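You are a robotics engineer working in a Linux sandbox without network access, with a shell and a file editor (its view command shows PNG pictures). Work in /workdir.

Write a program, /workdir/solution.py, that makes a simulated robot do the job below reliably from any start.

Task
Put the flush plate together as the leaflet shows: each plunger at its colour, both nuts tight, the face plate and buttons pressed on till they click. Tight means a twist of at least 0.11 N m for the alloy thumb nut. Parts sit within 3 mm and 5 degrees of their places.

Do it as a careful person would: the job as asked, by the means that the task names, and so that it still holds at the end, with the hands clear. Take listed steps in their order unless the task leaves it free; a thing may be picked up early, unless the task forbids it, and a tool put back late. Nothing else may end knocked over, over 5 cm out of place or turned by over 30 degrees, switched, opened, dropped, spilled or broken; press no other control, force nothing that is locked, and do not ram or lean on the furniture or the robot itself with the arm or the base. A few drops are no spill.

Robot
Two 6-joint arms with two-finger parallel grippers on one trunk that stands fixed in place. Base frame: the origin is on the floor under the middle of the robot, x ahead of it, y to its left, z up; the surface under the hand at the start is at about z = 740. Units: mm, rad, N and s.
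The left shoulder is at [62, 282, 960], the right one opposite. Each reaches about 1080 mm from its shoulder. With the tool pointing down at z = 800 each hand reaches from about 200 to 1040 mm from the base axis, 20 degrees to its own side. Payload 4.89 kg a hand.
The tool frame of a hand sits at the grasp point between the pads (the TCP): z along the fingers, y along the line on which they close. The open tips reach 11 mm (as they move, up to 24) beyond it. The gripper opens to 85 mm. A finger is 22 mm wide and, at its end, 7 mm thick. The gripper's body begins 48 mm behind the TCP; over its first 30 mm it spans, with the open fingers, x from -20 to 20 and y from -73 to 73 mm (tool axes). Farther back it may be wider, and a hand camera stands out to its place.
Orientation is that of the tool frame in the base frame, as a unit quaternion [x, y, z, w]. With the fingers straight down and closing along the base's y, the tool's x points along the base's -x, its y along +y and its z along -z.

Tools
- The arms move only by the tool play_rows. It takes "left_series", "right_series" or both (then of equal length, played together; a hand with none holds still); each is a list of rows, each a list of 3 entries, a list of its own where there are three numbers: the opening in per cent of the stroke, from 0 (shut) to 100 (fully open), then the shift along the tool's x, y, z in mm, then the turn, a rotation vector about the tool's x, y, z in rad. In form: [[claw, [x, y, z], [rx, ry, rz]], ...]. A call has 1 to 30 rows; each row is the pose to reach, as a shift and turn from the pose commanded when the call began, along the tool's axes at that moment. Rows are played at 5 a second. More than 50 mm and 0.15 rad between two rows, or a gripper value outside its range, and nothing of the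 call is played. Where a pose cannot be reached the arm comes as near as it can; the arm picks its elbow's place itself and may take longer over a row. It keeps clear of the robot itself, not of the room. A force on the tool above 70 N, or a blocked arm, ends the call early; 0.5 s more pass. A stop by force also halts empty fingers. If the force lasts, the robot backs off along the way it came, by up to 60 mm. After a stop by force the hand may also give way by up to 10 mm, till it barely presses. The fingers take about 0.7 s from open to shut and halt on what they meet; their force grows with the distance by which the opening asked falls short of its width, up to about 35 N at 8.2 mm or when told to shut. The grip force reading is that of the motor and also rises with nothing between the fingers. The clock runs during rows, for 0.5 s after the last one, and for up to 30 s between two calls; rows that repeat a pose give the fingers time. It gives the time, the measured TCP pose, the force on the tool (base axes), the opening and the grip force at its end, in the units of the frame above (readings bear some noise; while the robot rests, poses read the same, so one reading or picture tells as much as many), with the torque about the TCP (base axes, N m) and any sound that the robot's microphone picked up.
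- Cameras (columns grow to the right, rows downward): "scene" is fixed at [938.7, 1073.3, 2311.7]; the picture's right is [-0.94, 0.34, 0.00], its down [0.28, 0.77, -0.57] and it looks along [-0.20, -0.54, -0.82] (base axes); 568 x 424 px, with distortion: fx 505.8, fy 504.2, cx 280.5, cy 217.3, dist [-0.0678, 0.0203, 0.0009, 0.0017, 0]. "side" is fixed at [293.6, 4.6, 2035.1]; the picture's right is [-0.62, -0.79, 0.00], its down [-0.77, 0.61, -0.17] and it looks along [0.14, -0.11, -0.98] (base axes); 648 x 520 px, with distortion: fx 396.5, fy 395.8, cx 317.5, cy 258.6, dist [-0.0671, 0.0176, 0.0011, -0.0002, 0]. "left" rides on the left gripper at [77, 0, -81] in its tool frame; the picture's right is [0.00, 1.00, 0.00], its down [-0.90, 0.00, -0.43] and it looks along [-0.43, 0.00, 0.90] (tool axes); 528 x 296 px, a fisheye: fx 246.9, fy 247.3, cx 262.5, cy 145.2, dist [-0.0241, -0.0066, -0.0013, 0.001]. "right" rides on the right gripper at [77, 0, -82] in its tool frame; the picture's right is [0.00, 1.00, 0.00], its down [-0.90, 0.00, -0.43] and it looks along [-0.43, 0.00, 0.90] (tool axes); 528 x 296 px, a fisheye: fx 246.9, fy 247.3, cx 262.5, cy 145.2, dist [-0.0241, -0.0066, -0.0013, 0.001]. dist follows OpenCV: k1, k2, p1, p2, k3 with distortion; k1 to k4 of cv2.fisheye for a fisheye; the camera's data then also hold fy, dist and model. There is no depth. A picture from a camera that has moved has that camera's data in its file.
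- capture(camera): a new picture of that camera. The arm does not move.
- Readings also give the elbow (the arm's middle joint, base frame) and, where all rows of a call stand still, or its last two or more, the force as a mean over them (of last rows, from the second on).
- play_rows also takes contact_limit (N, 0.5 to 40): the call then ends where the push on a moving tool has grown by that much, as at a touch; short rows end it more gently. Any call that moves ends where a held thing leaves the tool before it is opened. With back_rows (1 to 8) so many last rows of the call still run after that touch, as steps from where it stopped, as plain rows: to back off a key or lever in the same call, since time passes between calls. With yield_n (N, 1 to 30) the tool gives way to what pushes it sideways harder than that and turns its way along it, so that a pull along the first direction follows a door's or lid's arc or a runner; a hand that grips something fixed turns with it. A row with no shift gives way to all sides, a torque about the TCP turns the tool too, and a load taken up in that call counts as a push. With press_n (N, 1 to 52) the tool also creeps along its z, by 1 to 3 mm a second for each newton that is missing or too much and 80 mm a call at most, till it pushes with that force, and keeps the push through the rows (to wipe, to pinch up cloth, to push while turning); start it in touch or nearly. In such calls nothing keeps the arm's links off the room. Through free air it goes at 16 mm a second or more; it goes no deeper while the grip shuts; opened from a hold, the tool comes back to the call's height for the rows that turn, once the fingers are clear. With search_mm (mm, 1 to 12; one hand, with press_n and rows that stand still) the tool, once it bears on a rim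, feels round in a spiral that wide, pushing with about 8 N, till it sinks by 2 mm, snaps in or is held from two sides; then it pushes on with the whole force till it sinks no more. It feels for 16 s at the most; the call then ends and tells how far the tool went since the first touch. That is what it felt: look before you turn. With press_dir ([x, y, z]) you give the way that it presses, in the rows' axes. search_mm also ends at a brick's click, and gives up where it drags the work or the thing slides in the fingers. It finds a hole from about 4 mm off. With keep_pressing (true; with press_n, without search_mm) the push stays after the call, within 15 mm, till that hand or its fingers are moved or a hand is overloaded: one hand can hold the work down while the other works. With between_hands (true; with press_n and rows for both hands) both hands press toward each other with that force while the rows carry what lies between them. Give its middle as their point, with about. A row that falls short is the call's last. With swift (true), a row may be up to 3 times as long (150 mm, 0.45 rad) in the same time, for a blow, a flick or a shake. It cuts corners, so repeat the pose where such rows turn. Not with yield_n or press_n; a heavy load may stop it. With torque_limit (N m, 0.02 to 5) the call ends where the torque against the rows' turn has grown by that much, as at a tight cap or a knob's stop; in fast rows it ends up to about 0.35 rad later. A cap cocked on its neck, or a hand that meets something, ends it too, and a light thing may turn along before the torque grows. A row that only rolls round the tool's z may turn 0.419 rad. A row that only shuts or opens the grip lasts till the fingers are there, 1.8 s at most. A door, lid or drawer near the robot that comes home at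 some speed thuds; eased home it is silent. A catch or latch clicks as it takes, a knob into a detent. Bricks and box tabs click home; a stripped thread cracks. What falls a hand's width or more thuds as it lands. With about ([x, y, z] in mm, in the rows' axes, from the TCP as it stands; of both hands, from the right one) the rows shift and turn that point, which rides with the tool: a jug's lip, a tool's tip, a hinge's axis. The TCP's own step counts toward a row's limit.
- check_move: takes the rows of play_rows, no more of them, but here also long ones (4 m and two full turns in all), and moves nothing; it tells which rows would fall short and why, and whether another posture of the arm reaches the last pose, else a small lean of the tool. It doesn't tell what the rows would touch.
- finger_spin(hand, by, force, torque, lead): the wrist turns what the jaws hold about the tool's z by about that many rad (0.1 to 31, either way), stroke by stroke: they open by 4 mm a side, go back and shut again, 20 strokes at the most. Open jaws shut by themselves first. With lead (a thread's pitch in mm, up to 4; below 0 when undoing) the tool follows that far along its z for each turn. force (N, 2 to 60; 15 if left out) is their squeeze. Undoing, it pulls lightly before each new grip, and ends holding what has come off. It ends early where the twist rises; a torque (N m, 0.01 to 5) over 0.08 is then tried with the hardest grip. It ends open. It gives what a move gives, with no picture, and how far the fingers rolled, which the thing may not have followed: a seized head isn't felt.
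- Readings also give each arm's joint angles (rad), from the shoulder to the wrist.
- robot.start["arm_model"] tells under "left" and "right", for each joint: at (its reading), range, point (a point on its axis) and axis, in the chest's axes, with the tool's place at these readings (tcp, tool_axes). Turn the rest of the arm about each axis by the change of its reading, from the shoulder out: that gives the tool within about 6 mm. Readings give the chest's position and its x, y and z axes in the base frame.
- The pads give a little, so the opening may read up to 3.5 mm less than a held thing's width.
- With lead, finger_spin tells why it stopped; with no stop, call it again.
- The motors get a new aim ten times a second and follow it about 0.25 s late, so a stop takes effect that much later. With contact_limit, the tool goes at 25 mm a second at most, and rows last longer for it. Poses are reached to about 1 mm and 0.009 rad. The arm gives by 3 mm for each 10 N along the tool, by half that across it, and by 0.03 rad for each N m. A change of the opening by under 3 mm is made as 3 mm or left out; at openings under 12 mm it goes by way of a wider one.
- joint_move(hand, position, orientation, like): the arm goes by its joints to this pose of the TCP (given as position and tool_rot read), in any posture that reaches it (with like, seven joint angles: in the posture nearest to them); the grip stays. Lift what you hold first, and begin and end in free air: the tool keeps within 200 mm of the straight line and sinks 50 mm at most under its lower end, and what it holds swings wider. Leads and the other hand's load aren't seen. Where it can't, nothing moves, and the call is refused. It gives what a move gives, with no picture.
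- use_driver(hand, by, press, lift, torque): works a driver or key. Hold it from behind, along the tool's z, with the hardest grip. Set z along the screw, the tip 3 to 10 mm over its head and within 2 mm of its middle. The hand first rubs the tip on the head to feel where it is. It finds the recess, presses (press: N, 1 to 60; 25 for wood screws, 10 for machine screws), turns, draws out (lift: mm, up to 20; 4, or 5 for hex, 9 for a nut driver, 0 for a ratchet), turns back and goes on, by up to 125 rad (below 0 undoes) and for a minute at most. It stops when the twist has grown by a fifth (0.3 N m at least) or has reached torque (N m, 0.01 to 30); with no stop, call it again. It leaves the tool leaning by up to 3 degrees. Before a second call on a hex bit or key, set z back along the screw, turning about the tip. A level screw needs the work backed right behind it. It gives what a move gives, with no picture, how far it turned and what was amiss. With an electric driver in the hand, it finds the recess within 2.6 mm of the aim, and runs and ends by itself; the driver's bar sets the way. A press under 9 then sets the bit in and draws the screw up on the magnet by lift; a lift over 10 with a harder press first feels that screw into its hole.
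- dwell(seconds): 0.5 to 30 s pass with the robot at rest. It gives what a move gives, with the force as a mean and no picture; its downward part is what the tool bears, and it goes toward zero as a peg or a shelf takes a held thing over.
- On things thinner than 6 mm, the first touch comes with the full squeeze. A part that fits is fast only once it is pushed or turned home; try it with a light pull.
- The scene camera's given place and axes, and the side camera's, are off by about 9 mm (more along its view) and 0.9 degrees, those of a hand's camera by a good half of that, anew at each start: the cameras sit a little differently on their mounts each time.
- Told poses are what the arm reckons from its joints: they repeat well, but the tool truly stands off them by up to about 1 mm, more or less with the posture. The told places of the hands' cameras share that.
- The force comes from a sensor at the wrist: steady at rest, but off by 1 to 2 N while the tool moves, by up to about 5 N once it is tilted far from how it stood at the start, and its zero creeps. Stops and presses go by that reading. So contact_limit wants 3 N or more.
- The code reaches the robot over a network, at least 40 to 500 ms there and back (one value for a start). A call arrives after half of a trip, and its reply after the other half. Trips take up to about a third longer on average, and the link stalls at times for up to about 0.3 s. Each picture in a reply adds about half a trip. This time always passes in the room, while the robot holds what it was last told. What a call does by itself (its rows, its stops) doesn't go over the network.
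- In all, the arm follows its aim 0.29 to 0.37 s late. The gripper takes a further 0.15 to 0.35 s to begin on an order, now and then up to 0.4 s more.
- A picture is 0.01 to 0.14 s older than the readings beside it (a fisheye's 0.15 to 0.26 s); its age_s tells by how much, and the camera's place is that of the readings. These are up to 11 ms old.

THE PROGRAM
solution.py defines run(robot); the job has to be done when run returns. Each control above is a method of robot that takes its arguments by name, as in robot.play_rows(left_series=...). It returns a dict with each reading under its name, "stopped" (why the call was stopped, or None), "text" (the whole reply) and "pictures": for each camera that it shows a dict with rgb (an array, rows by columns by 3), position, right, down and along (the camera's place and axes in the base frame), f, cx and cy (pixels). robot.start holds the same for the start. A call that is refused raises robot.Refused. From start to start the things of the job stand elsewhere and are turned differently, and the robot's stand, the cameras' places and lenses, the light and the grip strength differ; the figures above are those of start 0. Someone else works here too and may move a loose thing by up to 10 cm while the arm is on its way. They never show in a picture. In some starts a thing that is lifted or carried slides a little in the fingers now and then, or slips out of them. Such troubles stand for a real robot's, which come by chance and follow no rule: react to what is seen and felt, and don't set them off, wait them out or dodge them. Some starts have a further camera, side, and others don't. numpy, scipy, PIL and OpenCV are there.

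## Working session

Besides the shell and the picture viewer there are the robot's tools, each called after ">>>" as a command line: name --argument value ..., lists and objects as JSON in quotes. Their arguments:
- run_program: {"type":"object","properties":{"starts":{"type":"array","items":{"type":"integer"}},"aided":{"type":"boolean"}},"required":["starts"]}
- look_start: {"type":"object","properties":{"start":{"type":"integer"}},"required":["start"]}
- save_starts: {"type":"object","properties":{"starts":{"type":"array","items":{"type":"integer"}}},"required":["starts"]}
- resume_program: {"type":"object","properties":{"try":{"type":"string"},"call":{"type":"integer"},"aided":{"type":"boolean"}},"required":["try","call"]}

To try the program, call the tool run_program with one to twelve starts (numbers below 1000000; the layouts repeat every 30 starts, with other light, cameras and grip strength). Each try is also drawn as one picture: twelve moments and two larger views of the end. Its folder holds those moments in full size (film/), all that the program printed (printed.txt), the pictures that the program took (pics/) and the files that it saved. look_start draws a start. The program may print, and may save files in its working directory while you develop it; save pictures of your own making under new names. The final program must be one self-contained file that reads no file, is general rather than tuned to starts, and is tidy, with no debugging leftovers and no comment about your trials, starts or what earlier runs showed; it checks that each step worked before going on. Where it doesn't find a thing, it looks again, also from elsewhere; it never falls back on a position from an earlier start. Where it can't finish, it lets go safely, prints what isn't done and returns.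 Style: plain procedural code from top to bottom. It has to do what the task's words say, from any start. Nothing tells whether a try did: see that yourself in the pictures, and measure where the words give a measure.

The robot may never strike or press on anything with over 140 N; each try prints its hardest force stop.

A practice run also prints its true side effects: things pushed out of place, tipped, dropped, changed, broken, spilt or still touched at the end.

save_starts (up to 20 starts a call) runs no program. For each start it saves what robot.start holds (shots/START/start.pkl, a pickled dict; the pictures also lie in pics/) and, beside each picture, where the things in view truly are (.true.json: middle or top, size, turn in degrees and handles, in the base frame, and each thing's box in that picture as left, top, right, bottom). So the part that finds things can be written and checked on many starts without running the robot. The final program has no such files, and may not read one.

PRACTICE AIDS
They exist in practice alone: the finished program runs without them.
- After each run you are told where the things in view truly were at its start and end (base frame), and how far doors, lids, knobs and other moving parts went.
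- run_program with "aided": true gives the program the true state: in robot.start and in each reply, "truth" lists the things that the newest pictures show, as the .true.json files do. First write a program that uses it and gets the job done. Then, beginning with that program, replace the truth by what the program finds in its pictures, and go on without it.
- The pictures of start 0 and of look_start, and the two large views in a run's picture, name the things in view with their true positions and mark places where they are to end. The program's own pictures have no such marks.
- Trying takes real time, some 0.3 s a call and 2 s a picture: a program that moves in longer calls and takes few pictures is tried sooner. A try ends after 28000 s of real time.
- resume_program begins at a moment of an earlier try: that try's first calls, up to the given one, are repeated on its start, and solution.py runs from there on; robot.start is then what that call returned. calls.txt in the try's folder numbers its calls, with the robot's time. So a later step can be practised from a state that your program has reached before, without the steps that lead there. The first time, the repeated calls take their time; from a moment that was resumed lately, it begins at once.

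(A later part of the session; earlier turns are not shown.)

```bash
cd /workdir; cat src/c_survey.py
```

```text
# ---------------------------------------------------------------- the table from above

CORNER = np.array([200.0, -720.0])
EXTENT = np.array([960, 1460])


def table_grid(height, spacing):
    x, y = np.indices((EXTENT / spacing).astype(int)) * spacing
    return np.dstack([x + CORNER[0], y + CORNER[1], np.full(x.shape, state["table"] + height)])


def from_above(views, pictures, height, spacing):
    """Blends pictures taken from the views into one map of a level plane; the sharper view counts more."""
    grid = table_grid(height, spacing)
    total, weights = 0.0, 0.0
    for view, picture in zip(views, pictures):
        places = pixels(view, grid)
        sight = eye(view)[0] - grid
        weight = sampled(view["clear"], places) * (sight[..., 2] / 300 * (9e4 / np.sum(sight ** 2, axis=2)) ** 1.5) ** 2
        total = total + weight * sampled(picture, places)
        weights = weights + weight
    return (total / (weights + 0.002)).astype(np.float32)


def colour_sign(view, kind):
    """How much each pixel has the colour of a kind of thing, from -1 to 1."""
    red, green, blue = np.moveaxis(cv2.GaussianBlur(view["image"], (0, 0), 0.7) / view["wood"], 2, 0)
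    bright = (red + green + blue) / 3
    cool = (blue - red) / (blue + red + 0.12)
    leafy = (green - np.maximum(red, blue)) / (green + 0.15)
    grey = (cool - 0.09) / 0.06
    signs = {"frame": lambda: np.minimum(grey, (0.66 - bright) / 0.12),
             "board": lambda: np.where((bright > 1.05) | (cool < -0.25), 0, np.minimum(grey, (bright - 0.35) / 0.2)),
             "plate": lambda: np.minimum(grey + 0.5, (bright - 1.0) / 0.15),
             "bar": lambda: (-cool - 0.16) / 0.1,
             "blue": lambda: (cool - 0.43) / 0.08,
             "green": lambda: (leafy - 0.12) / 0.06}
    return np.clip(signs[kind](), -1, 1).astype(np.float32)


def peaks(values, spacing, apart, count):
    """The highest points of a map, as value and place."""
    tops = np.argwhere((values == ndimage.maximum_filter(values, int(2 * apart / spacing) + 1)) & (values > 0))
    found = []
    for top in sorted(tops, key=lambda cell: -values[tuple(cell)])[:8 * count]:
        if all(length(CORNER + spacing * top - place) > apart for _, place in found):
            found.append((float(values[tuple(top)]), CORNER + spacing * top))
    return found[:count]


def rectangles(views, kind, middle, count):
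    """Level poses where a rectangle of the kind's size and colour stands out, the best first."""
    half_x, half_y, _, top = SHAPES[kind]["boxes"][0]
    spacing = 4.0
    sign = from_above(views, [colour_sign(view, kind) for view in views], middle + top, spacing)
    reach = int(np.hypot(half_x + 20, half_y + 20) / spacing)
    offsets = np.moveaxis(np.indices((2 * reach + 1,) * 2) - reach, 0, 2) * spacing
    angles = np.arange(0, np.pi, np.pi / 60)
    scores = []
    for angle in angles:
        beyond = np.max(np.abs(offsets @ yawed(angle)[:2, :2]) - [half_x, half_y], axis=2)
        inside, around = beyond < -1, (beyond > 2) & (beyond < 16)
        kernel = (inside / inside.sum() - around / around.sum()).astype(np.float32)
        scores.append(cv2.filter2D(sign, -1, kernel, borderType=cv2.BORDER_CONSTANT) / 2)
    best = np.argmax(scores, axis=0)
    return [(score, (np.array([*place, state["table"] + middle]),
                     yawed(angles[best[tuple(((place - CORNER) / spacing).astype(int))]])))
            for score, place in peaks(np.max(scores, axis=0), spacing, 100, count)]


def oddness(view, size):
    """How far each pixel's colour is from all that runs on beyond it: high in spots, low along edges."""
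    shrink = 9 / size
    image = cv2.resize(view["image"] / view["wood"], None, fx=shrink, fy=shrink, interpolation=cv2.INTER_AREA)
    image = np.log(image + 0.15).astype(np.float32)
    image += 1.5 * (image - image.mean(axis=2, keepdims=True))
    lines, columns = image.shape[:2]
    padded = cv2.copyMakeBorder(image, 20, 20, 20, 20, cv2.BORDER_REPLICATE)
    least = np.inf
    for angle in np.arange(32) * np.pi / 16:
        apart = [np.linalg.norm(image - cv2.getRectSubPix(padded, (columns, lines), (
            (columns + 39) / 2 + step * np.cos(angle), (lines + 39) / 2 + step * np.sin(angle))), axis=2)
            for step in (8, 12, 16)]
        least = np.minimum(least, sum(apart) / 3)
    return cv2.resize(np.clip(least - 0.04, 0, 0.3), view["clear"].shape[::-1])


def find_rectangle(views, kind, middles):
    """The best fit of the frame, bar or plate, tried both ways round and at each height, and its support."""
    found = [(0.0, None, 0.0)]
    for middle in middles:
        for score, (position, rotation) in rectangles(views, kind, middle, 2):
            for way in (0, np.pi) if score > 0.27 else ():
                pose = fit(views, SHAPES[kind], (position, rotation @ yawed(way)), [6, 6, 4, 0, 0, 0.05], (5, 3, 2, 1.5))
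                sure = support(views, SHAPES[kind], pose)
                dots = sum(colour_at(views, colour, placed(pose, [x, y, z]), 8)
                           for colour, (x, y, _, z, _) in DOTS.items() if kind == "frame")
                found.append((min(score, 0.7) + sure + 0.1 * dots, pose, sure))
    return max(found, key=lambda entry: entry[0])[1:]


def colour_at(views, colour, point, radius):
    """How much of a colour the views show about a point, from 0 to 1."""
    disc = point + block((-radius, radius), (-radius, radius), (0, 0), radius / 4)
    shares = [np.mean(sampled(colour_sign(view, colour), pixels(view, disc)[None]) > 0)
              for view in best_views(views, point, 3)]
    return min(1.0, 3 * max(shares, default=0.0))


def best_views(views, point, count):
    """The nearest of the views that show a point clearly."""
    about = point + block((-12, 12), (-12, 12), (0, 0), 6)
    shares = [(sampled(view["clear"], pixels(view, about)[None]).mean(), view) for view in views]
    return [view for _, view in sorted((entry for entry in shares if entry[0] > 0.3), key=lambda entry: (
        entry[0] < 0.6, length(eye(entry[1])[0] - point)))][:count]


def find_leaflet(views):
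    """The front edge of the leaning leaflet: its x and the range of its y."""
    white = from_above(views, [colour_sign(view, "plate") for view in views], 5, 4.0) > -0.4
    grid = table_grid(0, 4.0)
    for thing in state["things"]:
        if thing["kind"] == "plate":
            white &= np.max(np.abs(placed(inverse(thing["pose"]), grid)[..., :2]) - [122, 82.5], axis=2) > 15
    white &= (grid[..., 0] > state["frame"][0][0] + 60) & (np.abs(grid[..., 1] - state["frame"][0][1]) < 400)
    labels, count = ndimage.label(ndimage.binary_opening(ndimage.binary_closing(white, iterations=2), iterations=3))
    sizes = np.bincount(labels.ravel())[1:]
    if not count or sizes.max() < 300:
        return None
    cells = grid[labels == sizes.argmax() + 1]
    front = np.percentile(cells[:, 0], 1)
    near = cells[cells[:, 0] < front + 50, 1]
    return front, near.min(), near.max()


# ---------------------------------------------------------------- what stands where

SMALL = ["spring", "nut", "holder"]
BUTTONS = ["large button", "small button"]
ROUND = {"spring": 13, "nut": 10, "holder": 14, "small button": 21, "large button": 29,
         "blue plunger": 23, "green plunger": 23}


def mounted():
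    return [{"kind": kind, "pose": compose(state["frame"], seat)} for kind, seat in state["mounted"]]


def is_mounted(kind):
    return any(kind == name for name, _ in state["mounted"])


def heights(things, margin=0):
    """A map of the heights above the table in 1 mm cells, each thing widened by a margin."""
    found = np.zeros(EXTENT, np.float32)
    if state["leaflet"]:
        front, right, left = state["leaflet"]
        slope = np.clip(1.4 * (np.arange(EXTENT[0]) + CORNER[0] - front + 20), 0, 275)
        found[:, max(0, int(right - CORNER[1]) - 20):int(left - CORNER[1]) + 20] = slope[:, None]
    solids = [cloud for thing in things for cloud in clouds(thing["kind"], thing["pose"])]
    for cloud in sorted(solids, key=lambda cloud: cloud[:, 2].max()):
        corners = cv2.convexHull(np.round(cloud[:, 1::-1] - CORNER[::-1]).astype(np.int32))
        cv2.fillConvexPoly(found, corners, float(cloud[:, 2].max() - state["table"]))
    return cv2.dilate(found, cv2.getStructuringElement(cv2.MORPH_ELLIPSE, (2 * margin + 1,) * 2))


def all_but(thing=None):
    frame = {"kind": "frame", "pose": state["frame"]}
    return [other for other in state["things"] if other is not thing] + [frame] + mounted()


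def height_at(height_map, points):
    cells = np.clip(points[..., :2] - CORNER + 0.5, 0, EXTENT - 1).astype(int)
    return state["table"] + height_map[cells[..., 0], cells[..., 1]]


def ground():
    """The heights of all that a small part may lie on."""
    return heights([thing for thing in all_but() if thing["kind"] not in ROUND])


def examine(views, floor, place, kind, close):
    """The likeliest pose of a round part near a place, in any way that it may lie, and how sure that is."""
    shape, big = SHAPES[kind], "button" in kind
    under = height_at(floor, place + block((-1, 1), (-1, 1), (0, 0), 0.15)[:, :2] * (0.8 * ROUND[kind] + 4))
    span = 13 if close or "plunger" in kind else 8
    sunk = 15 * (under.min() > state["table"] + 30)
    shifts = block((-span, span), (-span, span), (-sunk, min(np.ptp(under), 60)), 1.8 if close and not big else 2.6)
    most_tilt = 0 if kind == "holder" else np.pi / 2 if kind == "spring" or big else np.pi
    tries = []
    for axis in directions(np.pi / 14 if close else np.pi / 6, most_tilt):
        rotation = swing(UP, axis)
        start = np.array([*place, under.min() + standing_height(kind, rotation)]), rotation
        tries.append(best_shift(views, shape, start, shifts))
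    tries = tries[:1] + sorted(tries[1:], key=lambda entry: -entry[0])[:7 if close else 2]
    poses = [fit(views, shape, pose, [3, 3, 3 if close else 1, 0.2, 0.2, 0]) for _, pose in tries]
    sure, pose = max(((support(views, shape, pose) - 0.03 * (tilt(pose) > 0.15), pose) for pose in poses),
                     key=lambda entry: entry[0])
    if tilt(pose) < (0.2 if np.ptp(under) + sunk < 2 else 0.07):
        pose = fit(views, shape, levelled(pose), [2, 2, 2, 0, 0, 0])
    return sure, pose


def classified(views, floor, place, kinds, close):
    """The thing at a place, with how well each of the kinds fits there."""
    fits = {kind: examine(views, floor, place, kind, close) for kind in kinds}
    kind = max(fits, key=lambda name: fits[name][0] - 0.14 * (name == "nut"))
    return {"kind": kind, "pose": fits[kind][1], "likeness": {name: entry[0] for name, entry in fits.items()}}


def blanked(view):
    """The view without the edges of the frame, the bar, the plate and what is mounted."""
    spots = [(x, y, radius, z, z) for x, y, radius, z, _ in DOTS.values()]
    known = [placed(state["frame"], piece) for piece in pieces("frame")[1:] + drums(spots)]
    for thing in mounted() + [thing for thing in state["things"] if thing["kind"] in ("bar", "plate")]:
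        shape = SHAPES[thing["kind"]]
        edges = drums(shape.get("cylinders", []))
        for half_x, half_y, _, top in shape.get("boxes", []):
            edges = walls(half_x + 1, half_y + 1, -top, top) + hoops(shape["circles"], -top)
        known += [placed(thing["pose"], piece) for piece in edges]
    return without(view, known)


def hands_for(point):
    """The hands that can reach down to a point, the nearer one first."""
    far = {hand: length((point - state["shoulder"][hand])[:2]) for hand in SIDE}
    return [hand for hand in sorted(SIDE, key=far.get) if 230 < far[hand] < 975]


def rings(views, height, radius):
    """A map of how well a ring of edges with none inside it fits, at each place of a level plane."""
    far = 2 * np.hypot(*(np.indices((41, 41)) - 20))
    on, inside = np.abs(far - radius) < 3, far < radius - 6
    edges = from_above(views, [view["edges"].max(axis=0) for view in views], height, 2.0)
    return cv2.filter2D(edges, -1, (on / on.sum() - inside / inside.sum()).astype(np.float32))


def round_things(views):
    """Things that may be loose round parts, the surest first."""
    def spots(pictures, height, blur):
        return cv2.GaussianBlur(from_above(views, pictures, height, 2.0), (0, 0), blur)

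    floor = ground()
    open_table = (heights([])[::2, ::2] < 20) & (np.abs(table_grid(0, 2.0)[..., 1]) < 640)
    open_table = cv2.erode(open_table.astype(np.uint8), np.ones((15, 15), np.uint8))
    high = floor[::2, ::2] > 30
    searches = [(spots([np.maximum(colour_sign(view, colour), 0) for view in views], 25, 3), 0.2, 6,
                 [colour + " plunger"]) for colour in DOTS]
    searches += [(np.where(high, rings(views, 74, ROUND[kind]), rings(views, 23, ROUND[kind])), 0.18, 6, BUTTONS)
                 for kind in BUTTONS]
    odd = [oddness(view, 14) for view in views]
    searches.append((np.where(high, spots(odd, 52, 2.5), spots(odd, 16, 2.5)), 0.12, 40, SMALL))
    found = []
    for values, least, count, kinds in searches:
        for value, place in peaks(values * open_table, 2.0, 18, count):
            point = np.array([*place, state["table"] + 16])
            taken = any(length(thing["pose"][0][:2] - place) < 15 for _, thing in found if "plunger" in thing["kind"])
            showing = best_views(views, point, 3)
            if value > least and not taken and len(showing) > 1 and hands_for(point):
                thing = classified(showing, floor, place, kinds, False)
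                thing["likeness"] = {kind: sure * min(1.0, value / (2 * least))
                                     for kind, sure in thing["likeness"].items()}
                if thing["likeness"][thing["kind"]] > (0.3 if kinds is BUTTONS else 0.2):
                    found.append((thing["likeness"][thing["kind"]] + (len(kinds) == 1), thing))
    things = []
    for _, thing in sorted(found, key=lambda entry: -entry[0]):
        if all(length(thing["pose"][0] - other["pose"][0]) > 4 + max(ROUND[thing["kind"]], ROUND[other["kind"]])
               for other in things):
            things.append(thing)
    return things


def take_stock(views):
    """Lists the boards and the loose parts that pictures from above show."""
    things = state["things"] = []
    for score, pose in rectangles(views, "board", 0, 2):
        if score > 0.38:
            things.append({"kind": "board", "likeness": {},
                           "pose": fit(views, SHAPES["board"], pose, [5, 5, 0, 0, 0, 0.04], (4, 2, 1.5))})
    for kind, middles in (("plate", (13, 57)), ("bar", (11, 45))):
        pose = None if is_mounted(kind) else find_rectangle(views, kind, middles)[0]
        if pose:
            things.append({"kind": kind, "pose": pose, "likeness": {kind: 1.0}})
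    state["leaflet"] = state["leaflet"] or find_leaflet(views)
    things += round_things([with_edges(blanked(view), 0.8) for view in views])
```

```bash
cd /workdir; cat src/d_plan.py
```

```text
# ---------------------------------------------------------------- planning grasps
# For each part: its width between the pads, the openings to take it and to let it go, where the finger tips go
# along its axis, where the pads may touch it, and the tilts at which it may be set down, with a price for each.
# From a small tilt it falls upright; a large one is a stop on the way.

def shaft(low, high):
    return np.outer(np.linspace(low, high, int(high - low)), UP)


STEM = {"width": 14.0, "take": 40, "leave": 26, "tips": 4.0, "touch": shaft(3, 23), "rests": {0: 0, 1.17: 1.5}}
FOOT = {"width": 12.0, "take": 38, "leave": 24, "touch": shaft(-23, -4), "rests": {}}
KNOB = {"tips": 2.5, "touch": shaft(-9, 9), "rests": {0: 0, 0.2: 0.5, 0.42: 1.5, np.pi / 2: 1.5}}
GRIPS = {
    "spring": {"width": 26.4, "take": 45, "leave": 38, "tips": -3.0, "touch": shaft(-12, 12),
               "rests": {0: 0, 0.17: 0.5, 0.35: 1.5}},
    "blue plunger": STEM,
    "green plunger": STEM,
    "nut": {"width": 19.6, "take": 35, "leave": 30, "tips": -3.0, "touch": shaft(-5.5, 5.5),
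            "rests": {0: 0, 0.25: 0.3, 0.5: 0.9, np.pi / 2: 1.5}},
    "large button": {"width": 58.0, "take": 74, "leave": 68, **KNOB},
    "small button": {"width": 41.6, "take": 58, "leave": 52, **KNOB},
    "bar": {"width": 32.0, "take": 50, "leave": 44, "tips": -2.2},
    "plate": {"width": 37.6, "take": 60, "leave": 46, "tips": -3.5},
}
BY_THE_ENDS = {"spring": {"width": 26.0, "take": 44, "leave": 38, "touch": ring(0, 0, 12, 0)[0][::2], "rests": {}},
               "nut": {"width": 11.0, "take": 28, "leave": 22, "touch": ring(0, 0, 7, 0)[0], "rests": {}}}
MOST_LEAN = 0.97


def hand_points(grasp):
    """Points where the fingers sweep as they take a part, and coarser ones on the rest of the hand; in the tool frame."""
    tip, outer = tip_depth(grasp["width"]), grasp["take"] / 2
    finger = np.concatenate([block((-11, 11), (grasp["width"] / 2, outer + 7.5), (tip - 15, tip), 5.5),
                             block((-7.5, 7.5), (outer + 7.5, outer + 13.5), (tip - 36, tip - 5), 8)])
    links = block((-20, 20), (0, outer + 28), (-66, tip - 39), 20)
    return (np.concatenate([finger, finger * [1, -1, 1]]),
            np.concatenate([links, links * [1, -1, 1], block((-55, 40), (-40, 40), (-170, -72), 26),
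                            block((45, 100), (-17, 17), (-112, -74), 24)]))


def neighbours(thing, least):
    """All other things, save the round ones that were seen less surely than so."""
    return [other for other in all_but(thing)
            if other["kind"] not in ROUND or max(other.get("likeness", {}).values(), default=1) >= least]


def obstacles(things, tight):
    """Height maps for the fingers, for what is merely close to them and for the rest of the hand."""
    return [heights(things, margin) for margin in (1, 6, 3 if tight else 12)]


def narrowed(grasp, tight):
    return {**grasp, "take": grasp["width"] + 7} if tight else grasp


def hand_room(maps, points, positions, rotation):
    """The least gap under the hand at tool positions, and the share of the fingers that comes close to things."""
    fingers, body = (positions[..., None, :] + part @ rotation.T for part in points)
    return (np.minimum(room(maps[0], fingers), room(maps[2], body) - 3),
            np.mean(fingers[..., 2] < height_at(maps[1], fingers) + 1, axis=-1))


def room(height_map, cloud):
    """The least gap between a cloud of points and what is under it."""
    return np.min(cloud[..., 2] - height_at(height_map, cloud), axis=-1)


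def arm_fits(hand, pose, height_map, spare=1.0):
    wrists = posture(hand, pose)["wrists"][:, None] + block((-50, 50), (-50, 50), (-62, -62), 50)
    return reachable(hand, pose, spare) and room(height_map, wrists.reshape(-1, 3)) > 20


def straight_grasps(hand, thing, others, tight):
    """Grasps along an upright part's axis, the cheapest first."""
    kind, pose = thing["kind"], thing["pose"]
    grasp = narrowed(GRIPS[kind], tight)
    points, maps = hand_points(grasp), obstacles(others, tight)
    headings = {"bar": [0, np.pi], "plate": [-np.pi / 2, np.pi / 2]}.get(kind, np.arange(24) * np.pi / 12)
    shifts = {"bar": 6 * np.arange(-14, 15) if tight else 12 * np.arange(-2, 3), "plate": [3.9]}.get(kind, [0])
    outward = unit(np.cross(pose[0] - state["shoulder"][hand], UP))
    found = []
    for heading, shift, lean, lift in product(headings, shifts, [0] if kind in ROUND else [0, 0.06, 0.12], [0, 1, 2]):
        rotation = turn(lean * outward) @ pose[1] @ yawed(heading) @ DOWN
        tips = placed(pose, [shift, 0, grasp["tips"] + lift + 15 * lean])
        tool = tips - tip_depth(grasp["width"]) * rotation[:, 2], rotation
        gap, crowding = hand_room(maps, points, *tool)
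        if gap > 0.8 and arm_fits(hand, tool, maps[2]):
            price = 30 * lean + lift + abs(shift) / 25 + 20 * crowding + 0.3 * abs(posture(hand, tool)["roll"])
            found.append({"price": price, "tool": tool, "grasp": grasp, "ending": swing(pose[1][:, 2], UP) @ rotation})
    return sorted(found, key=lambda plan: plan["price"])


def pad_cover(kind, grasp, middles, attitude):
    """How many millimetres of a part lie on the pads, for places of its middle in the tool frame."""
    def inside(offsets):
        points = middles[:, None] + offsets
        return np.minimum(11 - np.abs(points[..., 0]), 18 - np.abs(points[..., 2] - tip_depth(grasp["width"]) + 18))

    covered = np.clip(inside(grasp["touch"] @ attitude.T) / 3.5, 0, 1).sum(axis=1)
    collar = np.outer(np.linspace(-14, 14, 15), np.cross(attitude[:, 2], [0, 1, 0]))
    return covered * (inside(collar).max(axis=1) < -3) if "plunger" in kind else covered


def leaning_grasps(hand, thing, others, tight):
    """Grasps of a round part however it lies, each with the tool's attitude to set it down in, the cheapest first."""
    kind, (middle, attitude) = thing["kind"], thing["pose"]
    maps, axis = obstacles(others, tight), attitude[:, 2]
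    ways = [(GRIPS[kind], way * unit(np.cross(UP, axis))) for way in (1, -1)]
    if abs(axis[2]) > 0.998:
        ways = [(GRIPS[kind], yawed(k * np.pi / 6)[:, 1]) for k in range(12)]
    elif "plunger" in kind:
        ways += [(FOOT, closing) for _, closing in ways]
    elif abs(axis[2]) < 0.2 and kind in BY_THE_ENDS:
        ways += [(BY_THE_ENDS[kind], way * unit(axis * [1, 1, 0])) for way in (1, -1)]
    found = []
    for grasp, closing in ways:
        grasp = narrowed(grasp, tight)
        points, tip = hand_points(grasp), tip_depth(grasp["width"])
        places = block((-24, 24), (0, 0), (tip - 16, tip + 20), 1.5)[::2]
        now = np.arctan2(np.cross(UP, axis) @ closing, axis[2])
        changes = {0: 3.0, **{wrapped(way * rest - now): price for rest, price in grasp["rests"].items()
                              for way in (1, -1) if rest == 0 or rest < abs(now) - 0.15}}
        for lean in np.linspace(-MOST_LEAN, MOST_LEAN, 3 if axis[2] > 0.998 else 23):
            rotation = turn(lean * closing) @ np.c_[np.cross(UP, closing), closing, -UP]
            covered = pad_cover(kind, grasp, places, rotation.T @ attitude)
            middles, covered = places[covered > 2.5], covered[covered > 2.5]
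            gap, crowding = hand_room(maps, points, middle - middles @ rotation.T, rotation)
            prices = 8 / covered + 0.01 * np.abs(middles[:, 0]) + price_of_gap(gap + 0.4) + 8 * crowding
            for change, price in changes.items():
                if abs(lean + change) <= MOST_LEAN and len(middles):
                    righting = turn(change * closing)
                    up = (righting @ rotation)[2]
                    gap = standing_height(kind, righting @ attitude) + np.min(np.concatenate(points) @ up) - middles @ up
                    total = prices + price_of_gap(gap) + price + lean ** 2 + (lean + change) ** 2
                    tool = middle - rotation @ middles[total.argmin()], rotation
                    if np.isfinite(total.min()) and arm_fits(hand, tool, maps[2]):
                        found.append({"price": total.min(), "tool": tool, "grasp": grasp,
                                      "ending": righting @ rotation})
    return sorted(found, key=lambda plan: plan["price"])


def price_of_gap(gap):
    return np.where(gap > 1.2, 0.3 * np.maximum(3.5 - gap, 0), np.inf)


def overlap(height_map, cloud, shifts):
    """The share of a cloud of points that lies within or under things, after each of the shifts."""
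    return np.mean(cloud[:, 2] + 2.5 < height_at(height_map, cloud + shifts[:, None]), axis=1)


def way_out(thing):
    """The least shift that gets a part out from under what is mounted, if a small one does."""
    shifts = np.array(sorted(block((-6, 6), (-6, 6), (0, 0), 1.01)[::2], key=length))
    cloud = np.concatenate(clouds(thing["kind"], thing["pose"]))
    near = heights(mounted(), 2) - 3
    return shifts[np.argmax(overlap(near, cloud, shifts) == 0)]


def fingers_behind(hand, thing, shift, before, after):
    """Ways to dip the shut fingers in behind a part and push it by a shift, each with its price."""
    middle, cloud = thing["pose"][0], np.concatenate(clouds(thing["kind"], thing["pose"]))
    way, across, tip = unit(shift), unit(np.cross(UP, shift)), tip_depth(0)
    line = cloud[np.abs((cloud - middle) @ across) < 9]
    line = line[line @ way < np.min(line @ way) + 12]
    rear, backs = middle + np.min((line - middle) @ way) * way, np.arange(1.0, 15)
    fingers, body = hand_points({"width": 0, "take": 0})
    points = np.concatenate([fingers, block((-11, 11), (-7, 7), (tip - 12, tip), 2)]), body
    found = []
    for lean, roll in [(0, np.pi / 2), (0, -np.pi / 2), *product((0, 0.35, 0.6, 0.8, -0.85), (0, np.pi))]:
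        rotation = turn(lean * across) @ np.c_[-way, across, -UP] @ yawed(roll)
        tips = points[0] @ rotation.T
        lowest = tips[tips[:, 2] < tips[:, 2].min() + 0.1].mean(axis=0)
        places = rear - np.outer(backs, way) - lowest
        places[:, 2] += 1 - hand_room(before, points, places, rotation)[0]
        places[:, 2] = np.maximum(places[:, 2], line[:, 2].min() + 2 - lowest[2])
        depths = np.minimum(line[:, 2].max() - places[:, 2] - lowest[2], 5)
        for k in [k for k in np.argsort(-depths - 0.02 * backs) if depths[k] > max(-2.5, depths.max() - 1.5)][::3]:
            ahead = tips[tips[:, 2] < lowest[2] + max(depths[k], 2)] + places[k]
            push, tool = shift + ((rear - ahead) @ way).min() * way, (places[k], rotation)
            path = places[k] + np.outer(np.linspace(0, 1, 8), push)
            if hand_room(after, points, path, rotation)[0].min() > -0.5 and arm_fits(hand, tool, after[2]):
                found.append({"price": abs(lean) + 5 - depths[k], "tool": tool, "push": push})
                break
    return found


def is_new(tool, tried):
    misses = [compose(inverse(other), tool) for other in tried]
    return all(length(shift) > 6 or length(turn_vector(rotation)) > 0.3 for shift, rotation in misses)


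def push_plan(hand, thing, tried):
    """For a part with no room round it: a shift, if possible one after which it can be grasped, and how to push it."""
    kind, pose, others = thing["kind"], thing["pose"], neighbours(thing, 0.5)
    cloud, count = np.concatenate(clouds(kind, pose)), 16 if kind in ROUND else 4
    shifts = np.array([yawed(2 * np.pi * k / count) @ unit(pose[1][:, 0] * [1, 1, 0]) * far
                       for k in range(count) for far in (9, 13, 20, 30, 45, 65)])
    solid, before, after = heights(others), obstacles(others + [thing], True), obstacles(others, True)
    blocked = np.max([overlap(solid, cloud, share * shifts) for share in np.linspace(0.2, 1, 5)], axis=0)
    blocked = np.maximum(blocked - overlap(solid, cloud, np.zeros((1, 3))), 0)
    crowded = sum(overlap(heights(others, margin), cloud, shifts) for margin in (6, 14, 24))
    prices = crowded + 30 * blocked + np.linalg.norm(shifts, axis=1) / 500
    found = [{**plan, "price": plan["price"] + 2 * prices[k], "shift": shifts[k]}
             for k in np.argsort(prices)[:60] if blocked[k] < 0.05
             for plan in fingers_behind(hand, thing, shifts[k], before, after) if is_new(plan["tool"], tried)]
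    found.sort(key=lambda plan: plan["price"])
    for plan in found[:10 if kind in ROUND else 80]:
        moved = {"kind": kind, "pose": (pose[0] + plan["shift"] - 3 * unit(plan["shift"]), pose[1])}
        if (leaning_grasps if kind in ROUND else straight_grasps)(hand, moved, others, True):
            return plan
    return found[0] if found else None


def free_place(hand, rotation):
    """A tool pose, leaning like the given one, that sets the held part down on a level, free spot."""
    held = state["held"]
    kind, points, usual = held["kind"], hand_points(held["grasp"]), state["hand for"][held["kind"]]
    attitude = rotation @ held["pose"][1]
    others, window = heights(all_but()), np.ones((57, 57) if kind in ROUND else (21, 21), np.uint8)
    highest, lowest = cv2.dilate(others, window), cv2.erode(others, window)
    maps = [heights(all_but(), margin) for margin in (10, 10, 22)]
    spots = block((450, 780), (-480, 480), (0, 0), 15)[::2]
    for spot in sorted(spots, key=lambda spot: length((spot - measured(hand)[0])[:2])):
        level = float(height_at(highest, spot))
        found = []
        if level <= min(height_at(lowest, spot), state["table"] + 10):
            for heading in np.arange(16) * np.pi / 8:
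                there = spot + (level + standing_height(kind, attitude)) * UP, yawed(heading) @ attitude
                under, tool = np.concatenate(clouds(kind, there)), compose(there, inverse(held["pose"]))
                arm = posture(hand, tool)
                if (np.all(height_at(highest, under) == height_at(lowest, under))
                        and (kind in ROUND or 0.35 < abs(arm["roll"]) < 2.7)
                        and hand_room(maps, points, *tool)[0] > -3.5 and arm_fits(hand, tool, maps[2], 30)
                        and reachable(usual, upright_tool(usual, spot + (level + 100) * UP), 20)):
                    found.append((abs(abs(arm["roll"]) - 0.8) + arm["sideways"] - arm["wrists"][:, 2].min() / 50, tool))
        if found:
            return min(found, key=lambda entry: entry[0])[1]
    return held["taken at"]
```

```bash
cd /workdir; cat src/e_moves.py
```

```text
# ---------------------------------------------------------------- looking about

def take_over(hand):
    """Gets the other hand out of the way."""
    for other in SIDE:
        if other != hand:
            park(other)


def views_from_above(hand):
    """Four pictures of the hand's half of the table, from other places at each survey."""
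    take_over(hand)
    state["opening"][hand] = STROKE
    rotation = DOWN @ turn([0, 0.26, 0])
    shift = [(0, 0, 0), (-40, 30, -30), (30, -30, -20)][state["surveys"] % 3]
    views = []
    for x, y in ((480, 460), (750, 460), (750, 170), (480, 170)):
        camera = np.array([x, SIDE[hand] * y, state["table"] + 390]) + shift
        travel(hand, within_reach(hand, (camera - rotation @ [77, 0, -81], rotation)), 260)
        views.append(past_fingers(look(hand)))
    return views


def calibrate(hand):
    """Finds how the hand's camera truly sits, from pictures of the frame taken all round it."""
    take_over(hand)
    views = []
    for distance, roll, lean in ((190, -1.9, 0), (260, -1, -0.3), (190, 0, 0.35), (170, 0, -0.3), (190, 1, 0.35),
                                 (190, 1.9, 0)):
        travel(hand, aiming(hand, state["frame"][0] + 10 * UP, distance, roll, lean), 100)
        views.append(look(hand))
    views = [views[k] for k in (2, 3, 1, 4, 0, 5)]
    told, chance, found = state["mount"][hand], np.random.default_rng(0), []
    while len(found) < 10 and all(entry[0] < 0.64 for entry in found):
        stray = chance.normal(0, 4, (2, 3)) * bool(found)
        state["mount"][hand], pose = (told[0] + stray[0], told[1]), (state["frame"][0] + stray[1], state["frame"][1])
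        for count, reaches in ((2, (16, 12, 9, 6)), (4, (12, 9, 6, 4)), (6, (9, 6, 4, 3)), (6, (2, 1.5, 1.5))):
            used = [past_fingers(view, int(reaches[0] / 2 + 1)) for view in views[:count]]
            pose = fit(used, SHAPES["frame"], at_height(pose, state["table"]), [8, 8, 0.3, 0, 0, 0.04], reaches, True)
        found.append((support(used, SHAPES["frame"], pose), at_height(pose, state["table"]), state["mount"][hand]))
    sure, pose, mount = max(found, key=lambda entry: entry[0])
    if sure > 0.5:
        state["frame"] = pose
    state["mount"][hand] = mount if sure > 0.5 else told
    return sure > 0.5


def past_mounted(view):
    """The view without the fingers, the held part and the mounted parts that hide the frame or the plate."""
    things = [thing for thing in mounted() if thing["kind"] in BUTTONS or not is_mounted("plate")]
    hidden = [cloud for thing in things for cloud in clouds(thing["kind"], thing["pose"])]
    if state["held"]:
        hidden += clouds(state["held"]["kind"], compose(view["tool"], state["held"]["pose"]))
    return without(past_fingers(view), hidden)


def fix_frame(views, reaches=(4, 3, 2, 1.5, 1.5)):
    """Corrects where the frame stands, by its own edges or by the plate on it; False if it isn't there."""
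    kind, seat = ("plate", SEATS["plate"][0]) if is_mounted("plate") else ("frame", (np.zeros(3), np.eye(3)))
    views = [past_mounted(view) for view in views]
    pose = fit(views, SHAPES[kind], compose(state["frame"], seat), [3, 3, 0, 0, 0, 0.03], reaches)
    seen = support(views, SHAPES[kind], pose) > 0.45
    if seen:
        state["frame"] = compose(pose, inverse(seat))
    return seen


def find_frame(views):
    """Finds the frame anew, or the plate on it, if the views don't show it where it was."""
    if state["frame"] is None or not fix_frame(views):
        kind, z = ("plate", SEATS["plate"][0][0][2]) if is_mounted("plate") else ("frame", 0)
        pose, sure = find_rectangle(views, kind, [z])
        if pose and (state["frame"] is None or sure > 0.4):
            state["frame"] = at_height(pose, state["table"])
    return state["frame"] is not None


def survey():
    state.update(surveys=state["surveys"] + 1, stale=False)
    views = [view for hand in SIDE for view in views_from_above(hand)]
    find_frame(views)
    take_stock(views)


def close_views(hand, middle, height, rolls):
    """Pictures of a place with the hand right over it, rolled in turn, so that the camera goes round it."""
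    take_over(hand)
    state["opening"][hand] = STROKE
    others = heights(all_but())
    for radius, above in ((75, 25), (110, -55)):
        around = middle + block((-radius, radius), (-radius, radius), (0, 0), 5)
        height = max(height, height_at(others, around).max() - state["table"] + above)
    views = []
    for roll in rolls[::1 if posture(hand, measured(hand))["roll"] < 0 else -1]:
        pose = within_reach(hand, upright_tool(hand, [*middle[:2], state["table"] + height], roll))
        travel(hand, pose, height if views else 100)
        views.append(look(hand))
    return views


def hand_at(thing):
    """The hand that usually takes this kind of part, or the other one if only that gets there."""
    usual = state["hand for"].get(thing["kind"])
    near = hands_for(thing["pose"][0])
    return usual if usual in near or not near else near[0]


def tell_way_up(views, nut, top):
    """Tells a nut's top from its bottom by the hole, which is wider below, unless its way up is known."""
    shape, (position, rotation) = SHAPES["nut"], nut["pose"]
    up, down = sorted([nut["pose"], (position, rotation @ DOWN)], key=tilt)
    if nut.get("known") and abs(rotation[:, 2] @ top) > 0.5:
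        nut["pose"] = up if up[1][:, 2] @ top > 0 else down
    elif tilt(up) < 1:
        nut["known"] = support(views, shape, up) < support(views, shape, down) + 0.06
        nut["pose"] = down if nut["known"] else up


def fit_flat_part(views, kind, pose):
    """Fits the bar or the plate, from tilted poses as well if it doesn't lie where it was thought to."""
    starts = [(raised(pose, lift), [4, 4, 4, 0.05, 0.05, 0.03], (8, 5)) for lift in (-3, 0, 3)]
    starts += [(compose(pose, (lift * UP, turn([roll, pitch, 0]))), [9, 9, 9, 0.2, 0.1, 0.06], (16, 12, 8, 5))
               for lift, roll, pitch in product((0, -14, 14), (0, -0.3, 0.3), (0, -0.2, 0.2))]
    starts += [(compose(pose, (np.array([0, aside, lift]), turn([roll, 0, 0]))), [9, 9, 9, 0.2, 0.1, 0.06], (12, 8, 5))
               for roll, aside, lift in product((-0.7, 0.7, -1.2, 1.2), (0, -8, 8), (0, 10)) if kind == "bar"]
    found = []
    for start, slack, reaches in starts:
        if len(found) < 3 or max(sure for sure, _ in found) < 0.62:
            pose = fit(views, SHAPES[kind], start, slack, (*reaches, 3, 2, 1.5, 1.5))
            found.append((support(views, SHAPES[kind], pose), pose))
    return max(found, key=lambda entry: entry[0])


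def inspect(thing, wanted):
    """Looks at a thing from near by, and corrects what it is and how it lies."""
    hand, (middle, attitude) = hand_at({**thing, "kind": wanted}), thing["pose"]
    if wanted in ROUND:
        views = [blanked(past_fingers(view)) for view in close_views(hand, middle, 82, [-1.9, 0, 1.9])]
        views = [with_edges(view, 2.0 if wanted in BUTTONS else 1.2) for view in views]
        for board in state["things"]:
            if board["kind"] == "board":
                board["pose"] = fit(views, SHAPES["board"], board["pose"], [1, 1, 0, 0, 0, 0.005])
        kinds = next((group for group in (SMALL, BUTTONS) if wanted in group), [wanted])
        thing.update(classified(views, ground(), middle[:2], kinds, True))
        if thing["kind"] == "nut" or thing.get("known"):
            tell_way_up(views, thing, attitude[:, 2])
    else:
        height = max(130, middle[2] - state["table"] + 110)
        views = [past_fingers(view) for view in close_views(hand, middle, height, [-1.5, 0, 1.5])]
        sure, pose = fit_flat_part(views, wanted, thing["pose"])
        thing.update(pose=levelled(pose) if tilt(pose) < 0.02 else pose, likeness={wanted: sure - 0.1})


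def locate(kind):
    """A loose part of this kind, seen from near by; the table is surveyed anew as long as there is none."""
    def promise(thing):
        return 3 * thing["likeness"][kind] - 2 * max(thing["likeness"].values())

    for misses in range(1, 5):
        for thing in sorted((thing for thing in state["things"] if kind in thing["likeness"]), key=promise)[::-1][:6]:
            inspect(thing, kind)
            if max(thing["likeness"].values()) < 0.35:
                state["things"] = [other for other in state["things"] if other is not thing]
                misses -= 1
            elif thing["kind"] == kind:
                return thing
            if not misses:
                break
        survey()
    return None


# ---------------------------------------------------------------- picking up and setting down

def lower(hand, goal, beyond, limit=4.0, step=2.0):
    """Goes straight down to a little beyond the goal, or till it touches; tells how far above the goal it ended."""
    start = at_height(goal, measured(hand)[0][2] - step)
    play(hand, [start] + poses_between(hand, start, raised(goal, -beyond), step), contact_limit=limit)
    return measured(hand)[0][2] - goal[0][2]


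def rise(hand, height, step=12.0):
    move(hand, within_reach(hand, raised(measured(hand), height)), step=step)


def lose(kind):
    state["lost"].add(kind)
    state.update(held=None, stale=True)


def holding(hand):
    """Whether the part is still between the fingers."""
    held = state["held"]
    if held and abs(width(hand) - held["grasp"]["width"]) > 4:
        lose(held["kind"])
        grip(hand, held["grasp"]["leave"])
    return bool(state["held"])


def pick(hand, thing, plan):
    """Takes a part as planned, after a last look that it is still there."""
    kind, tool, grasp = thing["kind"], plan["tool"], plan["grasp"]
    top = np.concatenate(clouds(kind, thing["pose"]))[:, 2].max()
    state["opening"][hand] = grasp["take"]
    above = max(top + 10 - placed(tool, hand_points(grasp)[0])[:, 2].min(), 10)
    if not travel(hand, within_reach(hand, raised(tool, above))):
        return False
    view = past_fingers(look(hand))
    seen = fit([view], SHAPES[kind], thing["pose"], [0.7, 0.7, 0.3, 0, 0, 0.005])
    if support([view], SHAPES[kind], seen) < 0.28 or length(seen[0] - thing["pose"][0]) > 2.5:
        return False
    if lower(hand, tool, 0, step=3.0) < 3:
        held = compose(inverse(measured(hand)), thing["pose"])
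        grip(hand, 0)
        if abs(width(hand) - grasp["width"]) < 2.5:
            state["held"] = {"kind": kind, "hand": hand, "grasp": grasp, "pose": squared(kind, held),
                             "taken at": measured(hand), "known": thing.get("known")}
            state["things"] = [other for other in state["things"] if other is not thing]
            if "plunger" in kind and tilt(thing["pose"]) < 0.3:
                state["things"].append({"kind": "holder", "pose": raised(levelled(thing["pose"]), -12), "likeness": {}})
            aside = way_out(thing)
            if aside.any():
                move(hand, (measured(hand)[0] + aside, measured(hand)[1]), step=3.0)
            rise(hand, 30)
            return holding(hand)
        grip(hand, grasp["take"])
    rise(hand, above)
    return False


def squared(kind, held):
    """A part's pose in the tool frame once the pads have centred and aligned it; a round one's y is the tool's."""
    position, rotation = held
    if kind in ROUND and abs(rotation[1, 2]) < 0.5:
        axis = unit(rotation[:, 2] * [1, 0, 1])
        rotation = np.c_[np.cross([0, 1, 0], axis), [0, 1, 0], axis]
    across = rotation[:, np.abs(rotation[1]).argmax()]
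    rotation = swing(across, [0, np.sign(across[1]), 0]) @ rotation
    return position * [1, 0, 1] - 3.9 * (kind == "plate") * rotation[:, 0], rotation


def let_go(hand, opening):
    grip(hand, opening)
    state["held"] = None
    rise(hand, 35)


def carry(hand, goal):
    """Carries the held part to a pose; a long one is first drawn back, clear of the leaflet, and then turned."""
    here = measured(hand)[0]
    long = state["held"]["kind"] not in ROUND and here[0] > goal[0][0] + 20
    arrived = travel(hand, goal, CARRY, [goal[0][0], here[1]] if long else None)
    return holding(hand) and arrived


def set_down(hand, rotation):
    """Sets the held part down on a free spot, with the tool leaning so."""
    held = state["held"]
    tool = free_place(hand, rotation)
    carry(hand, within_reach(hand, raised(tool, 18)))
    if holding(hand):
        lower(hand, tool, 6, limit=3.0)
        pose = compose(measured(hand), held["pose"])
        state["things"].append({"kind": held["kind"], "pose": pose, "likeness": {held["kind"]: 1.0},
                                "known": held["known"]})
        let_go(hand, held["grasp"]["width"] + 16)
```

```bash
cd /workdir; cat src/f_job.py
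```

```text
# ---------------------------------------------------------------- putting the parts on the frame
# Seats are poses in the frame's axes. For each kind: how far above its seat it is held ready, how far above
# its seat it comes to rest before it is pressed or screwed home, and how much that height may be off.

def seat_at(x, z):
    return np.array([x, 0.0, z]), np.eye(3)


SEATS = {"spring": [seat_at(-45, 17), seat_at(45, 17)],
         "blue plunger": [seat_at(-45, 33)], "green plunger": [seat_at(45, 33)],
         "bar": [seat_at(0, 39)], "nut": [seat_at(-92, 48.5), seat_at(92, 48.5)], "plate": [seat_at(0, 53)],
         "large button": [seat_at(-45, 58)], "small button": [seat_at(45, 58)]}
APPROACH = {"spring": (28, 0, 3.5), "blue plunger": (24, 0, 3.5), "green plunger": (24, 0, 3.5), "bar": (28, 0, 3.5),
            "nut": (18, 4.5, 2.0), "plate": (17, 3.0, 2.9), "large button": (19, 1, 3.0), "small button": (19, 1, 3.0)}
ATTEMPTS = 20
PRESSED = ["plate", *BUTTONS]
NUDGES = [(0, 0)] * 3 + [(radius * np.cos(k * 2.4), radius * np.sin(k * 2.4))
                         for k, radius in enumerate(np.linspace(0.9, 2.4, 10))]


def seating_tool(hand, kind, seat, held):
    """The tool pose that brings a held part to its seat with the least roll, if the hand gets there."""
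    ways = [compose(state["frame"], (seat[0], yawed(way))) for way in ([0] if kind == "plate" else [0, np.pi])]
    tools = [compose(way, inverse(held)) for way in ways]
    tools = [tool for tool in tools if reachable(hand, raised(tool, APPROACH[kind][0]), 1)]
    return min(tools, key=lambda tool: abs(posture(hand, tool)["roll"]), default=None)


def seen_in_hand(view):
    """How the held part sits in the fingers by a picture, or None if it has slid too far to be made out."""
    kind, views = state["held"]["kind"], [past_fingers(view)]
    slack, reaches, least = (([1.5, 0.2, 0.7, 0, 0.03, 0], (4, 3, 2, 1.5), 0.25) if kind in ROUND else
                             ([2, 2, 1, 0.02, 0.02, 0.01], (8, 5, 3, 2, 1.5, 1.5), 0.4))
    seen = fit(views, SHAPES[kind], compose(view["tool"], state["held"]["pose"]), slack, reaches)
    return compose(inverse(view["tool"]), seen) if support(views, SHAPES[kind], seen) > least else None


def insert(hand, seat):
    """Lowers the held part onto its seat, feeling for the right depth; True if it rests there.

    The pads centre a round part better than a picture shows it, unless it has slid or won't go in."""
    held = state["held"]
    kind, (ready, rest, leeway) = held["kind"], APPROACH[held["kind"]]
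    tool = seating_tool(hand, kind, seat, held["pose"])
    if tool is None or not carry(hand, raised(tool, ready)):
        return False
    for attempt, nudge in enumerate(NUDGES):
        view = look(hand)
        seen = seen_in_hand(view) if holding(hand) else None
        if seen is None:
            return False
        if kind not in ROUND or length(seen[0] - held["pose"][0]) > 2.2:
            held["pose"] = seen
        if kind != "plate" and not fix_frame([view]):
            state["stale"] = True
            return False
        tool = seating_tool(hand, kind, (seat[0] + [*nudge, 0], seat[1]), seen if attempt > 1 else held["pose"]) or tool
        gap = lower(hand, raised(tool, rest), leeway + 1.5)
        if abs(gap) < leeway:
            return holding(hand)
        move(hand, raised(tool, ready), step=8, rest=1)
        if gap < 0 and kind == "nut":
            break
    if kind in BUTTONS or gap < 0 and kind == "nut":
        held.update(pose=compose(held["pose"], (np.zeros(3), DOWN)), known=True)
    return False


def touch_top(hand, kind, seat, force=4.0, start=12.0):
    """Presses shut finger tips on a part at its seat; tells how much higher its top is than it is in the end."""
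    top = max(piece[:, 2].max() for piece in pieces(kind))
    roll = np.clip(posture(hand, measured(hand))["roll"], -2.5, 2.5)
    tool = upright_tool(hand, placed(state["frame"], seat[0] + (top + tip_depth(0)) * UP), roll)
    if not travel(hand, within_reach(hand, raised(tool, start))):
        return np.inf
    grip(hand, 0)
    gap = lower(hand, tool, 4 + force / 1.5, limit=force)
    rise(hand, 22)
    return gap


def press_home(hand, kind, seat):
    """Presses the plate or a button till it has clicked."""
    for force in (30, 40) if kind == "plate" else (18, 30):
        gap = touch_top(hand, kind, seat, force)
        if state["clicked"]:
            return abs(gap) < 3
    return False


def spin(hand, angle, lead):
    text = note(state["robot"].finger_spin(hand=hand, by=angle, force=20, torque=0.16, lead=lead))["text"]
    state["opening"][hand], state["held"] = width(hand), None
    return text


def tighten(hand, seat):
    """Spins a nut down till the twist has risen, and feels that it is all the way down."""
    for _ in range(6):
        text = spin(hand, 31, 0.8)
        if "stopped:" in text:
            break
        position, rotation = measured(hand)
        move(hand, (np.array([*placed(state["frame"], seat[0])[:2], position[2]]), rotation))
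    rise(hand, 25)
    return "torque asked for" in text and abs(touch_top(hand, "nut", seat)) < 2.2


def finish_nut(hand, seat, gap):
    """Tightens a nut that is on its stud already. One that spins freely on the bar is upside down and is taken off."""
    grasp = GRIPS["nut"]
    middle = placed(state["frame"], seat[0] + max(gap, 0) * UP)
    tool = middle + (grasp["tips"] + tip_depth(grasp["width"])) * UP, measured(hand)[1]
    grip(hand, grasp["take"])
    if lower(hand, tool, 0) < 3:
        grip(hand, 0)
    if abs(width(hand) - grasp["width"]) > 3:
        let_go(hand, grasp["take"])
        return False
    if gap > 2 or "torque asked for" in spin(hand, 20, 0.1):
        return tighten(hand, seat)
    grip(hand, 0)
    state.update(stale=False, held={"kind": "nut", "hand": hand, "grasp": grasp, "taken at": tool, "known": True,
                                    "pose": squared("nut", compose(inverse(tool), (middle, DOWN)))})
    rise(hand, 30)
    put_away()
    return False


def came_to_its_seat(hand, kind, seat):
    """Feels whether a part that was lost lies on its seat, and if so makes it fast where that is needed."""
    take_over(hand)
    _, rest, leeway = APPROACH[kind]
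    for along in (-70, 70) if kind == "bar" else (0,):
        gap = touch_top(hand, kind, (seat[0] + [along, 0, 0], seat[1]), start=45)
        if not -2.5 < gap < rest + leeway:
            return False
    return finish_nut(hand, seat, gap) if kind == "nut" else kind not in PRESSED or press_home(hand, kind, seat)


def look_at_frame(hand):
    """Measures the frame with this hand's camera."""
    return fix_frame(close_views(hand, state["frame"][0], 110, [-1.5, 1.5]), (8, 5, 3, 2, 1.5, 1.5))


def lies_on_frame(thing):
    return thing["pose"][0][2] > state["table"] + 24 and length(thing["pose"][0] - state["frame"][0]) < 230


def best_plan(taker, thing, seat, tried):
    """A grasp that hasn't failed yet, if possible one that leads straight to the seat.

    Where the neighbours leave no room, the fingers open less, and doubtful neighbours are left to be felt for."""
    kind, pose = thing["kind"], thing["pose"]
    for tight, least in ((False, 0), (True, 0), (False, 0.5), (True, 0.5)):
        others = neighbours(thing, least)
        plans = straight_grasps(taker, thing, others, tight) if kind not in ROUND or tilt(pose) < 0.01 else []
        for plan in plans:
            held = squared(kind, compose(inverse(plan["tool"]), pose))
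            plan["direct"] = (taker == state["hand for"][kind] and not (kind == "plate" and lies_on_frame(thing))
                              and abs(held[0][0]) < 31 and seating_tool(taker, kind, seat, held) is not None)
        plans.sort(key=lambda plan: not plan["direct"])
        for plan in plans + (leaning_grasps(taker, thing, others, tight) if kind in ROUND else []):
            if is_new(plan["tool"], tried):
                return plan
    return None


def make_room(hand, thing, tried):
    """Pushes a part that can't be grasped away from what is in the way; False if there is no way to."""
    plan = push_plan(hand, thing, tried)
    if plan is None:
        return False
    tool = plan["tool"]
    tried.append(tool)
    state["opening"][hand] = 0.0
    if travel(hand, within_reach(hand, raised(tool, 20))) and lower(hand, tool, 4, limit=3.0) < 4:
        move(hand, (measured(hand)[0] + plan["push"] + 0.5 * UP, measured(hand)[1]), step=4.0, contact_limit=8.0)
        thing["pose"] = thing["pose"][0] + plan["shift"], thing["pose"][1]
    rise(hand, 40)
    return True


def put_away():
    """Sets down the part that a hand still holds."""
    held = state["held"]
    if held and holding(held["hand"]):
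        set_down(held["hand"], measured(held["hand"])[1])


def mount(kind, seat):
    """Puts one part on the frame, righting it on the table first if need be."""
    hand, tried = state["hand for"][kind], []
    for attempt in range(ATTEMPTS):
        if kind in state["lost"] and (state["stale"] or not attempt) and came_to_its_seat(hand, kind, seat):
            return True
        if state["stale"]:
            survey()
        if not frame_in_reach(state["frame"], 3):
            draw_frame_closer()
        thing = locate(kind)
        if thing is None:
            return False
        if kind == "plate" and not lies_on_frame(thing) and not look_at_frame(hand):
            state["stale"] = True
            continue
        taker = hand_at(thing)
        plan = best_plan(taker, thing, seat, tried)
        state["clicked"] = False
        if plan is None:
            if not make_room(taker, thing, tried):
                state["stale"], tried = True, []
        elif not pick(taker, thing, plan):
            tried.append(plan["tool"])
        elif not plan.get("direct"):
            set_down(taker, plan["ending"])
        elif not insert(hand, seat):
            put_away()
        elif fasten(hand, kind, seat):
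            return True
        else:
            lose(kind)
    return False


def fasten(hand, kind, seat):
    if kind == "nut":
        return tighten(hand, seat)
    let_go(hand, GRIPS[kind]["leave"])
    return kind not in PRESSED or press_home(hand, kind, seat)


def frame_in_reach(frame, spare):
    """Whether each part's hand gets over its seats, with the frame standing so."""
    return all(posture(hand, upright_tool(hand, placed(frame, seat[0] + 48 * UP)))["stretch"] < 816 - spare
               for kind, hand in state["hand for"].items() if not is_mounted(kind) for seat in SEATS[kind])


def draw_frame_closer():
    """Slides the frame by a sleeve, along a free way, as little as it takes to bring its seats in reach."""
    frame = state["frame"]
    others, base = heights(state["things"], 4), placed(frame, block((-116, 116), (-77, 77), (0, 0), 6)[::2])
    shifts = sorted(block((-150, 0), (-150, 150), (0, 0), 6)[::2], key=length)
    shift = next((shift for shift in shifts if frame_in_reach((frame[0] + shift, frame[1]), 12) and all(
        height_at(others, base + share * shift).max() <= state["table"] for share in (0.25, 0.5, 0.75, 1))), None)
    if shift is None or state["mounted"]:
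        return
    grasps = [(hand, compose(frame, (np.array([x, 0, 9 + tip_depth(19)]), yawed(way) @ DOWN)))
              for hand in SIDE for x in (-45, 45) for way in (0, np.pi)]
    grasps = [(hand, tool) for hand, tool in grasps if reachable(hand, raised(tool, 30))]
    if grasps:
        hand, tool = max(grasps, key=lambda entry: entry[1][0] @ unit(shift) - abs(posture(*entry)["roll"]))
        take_over(hand)
        state["opening"][hand] = 38
        if travel(hand, raised(tool, 25)) and lower(hand, tool, 0, step=3.0) < 3:
            grip(hand, 0)
            move(hand, (measured(hand)[0] + shift, measured(hand)[1]), step=6)
            state["frame"] = frame[0] + (measured(hand)[0] - tool[0]) * [1, 1, 0], frame[1]
        let_go(hand, 38)
        state["stale"] = not look_at_frame(hand)


def get_bearings():
    """Surveys the table, calibrates both cameras on the frame and shares the parts out between the hands."""
    for state["surveys"] in range(3):
        state["frame"] = None
        views = [view for hand in SIDE for view in views_from_above(hand)]
        if find_frame(views) and all(calibrate(hand) for hand in list(SIDE)[::-1]):
            take_stock(views)
            plates = [thing["pose"][0] for thing in state["things"] if thing["kind"] == "plate"]
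            inner, outer = ("right", "left") if plates and plates[0][1] > state["frame"][0][1] else ("left", "right")
            state["hand for"] = {kind: outer if kind in PRESSED else inner for kind in SEATS}
            return True
    return False


def run(robot):
    begin(robot)
    steps = [(kind, seat) for kind, seats in SEATS.items() for seat in seats]
    try:
        if get_bearings():
            while steps and mount(*steps[0]):
                state["mounted"].append(steps.pop(0))
    except robot.Refused as refusal:
        print("The robot refused a move:", refusal)
    put_away()
    for hand in SIDE:
        park(hand)
    if steps:
        print("Not done:", ", ".join(kind for kind, _ in steps))
```

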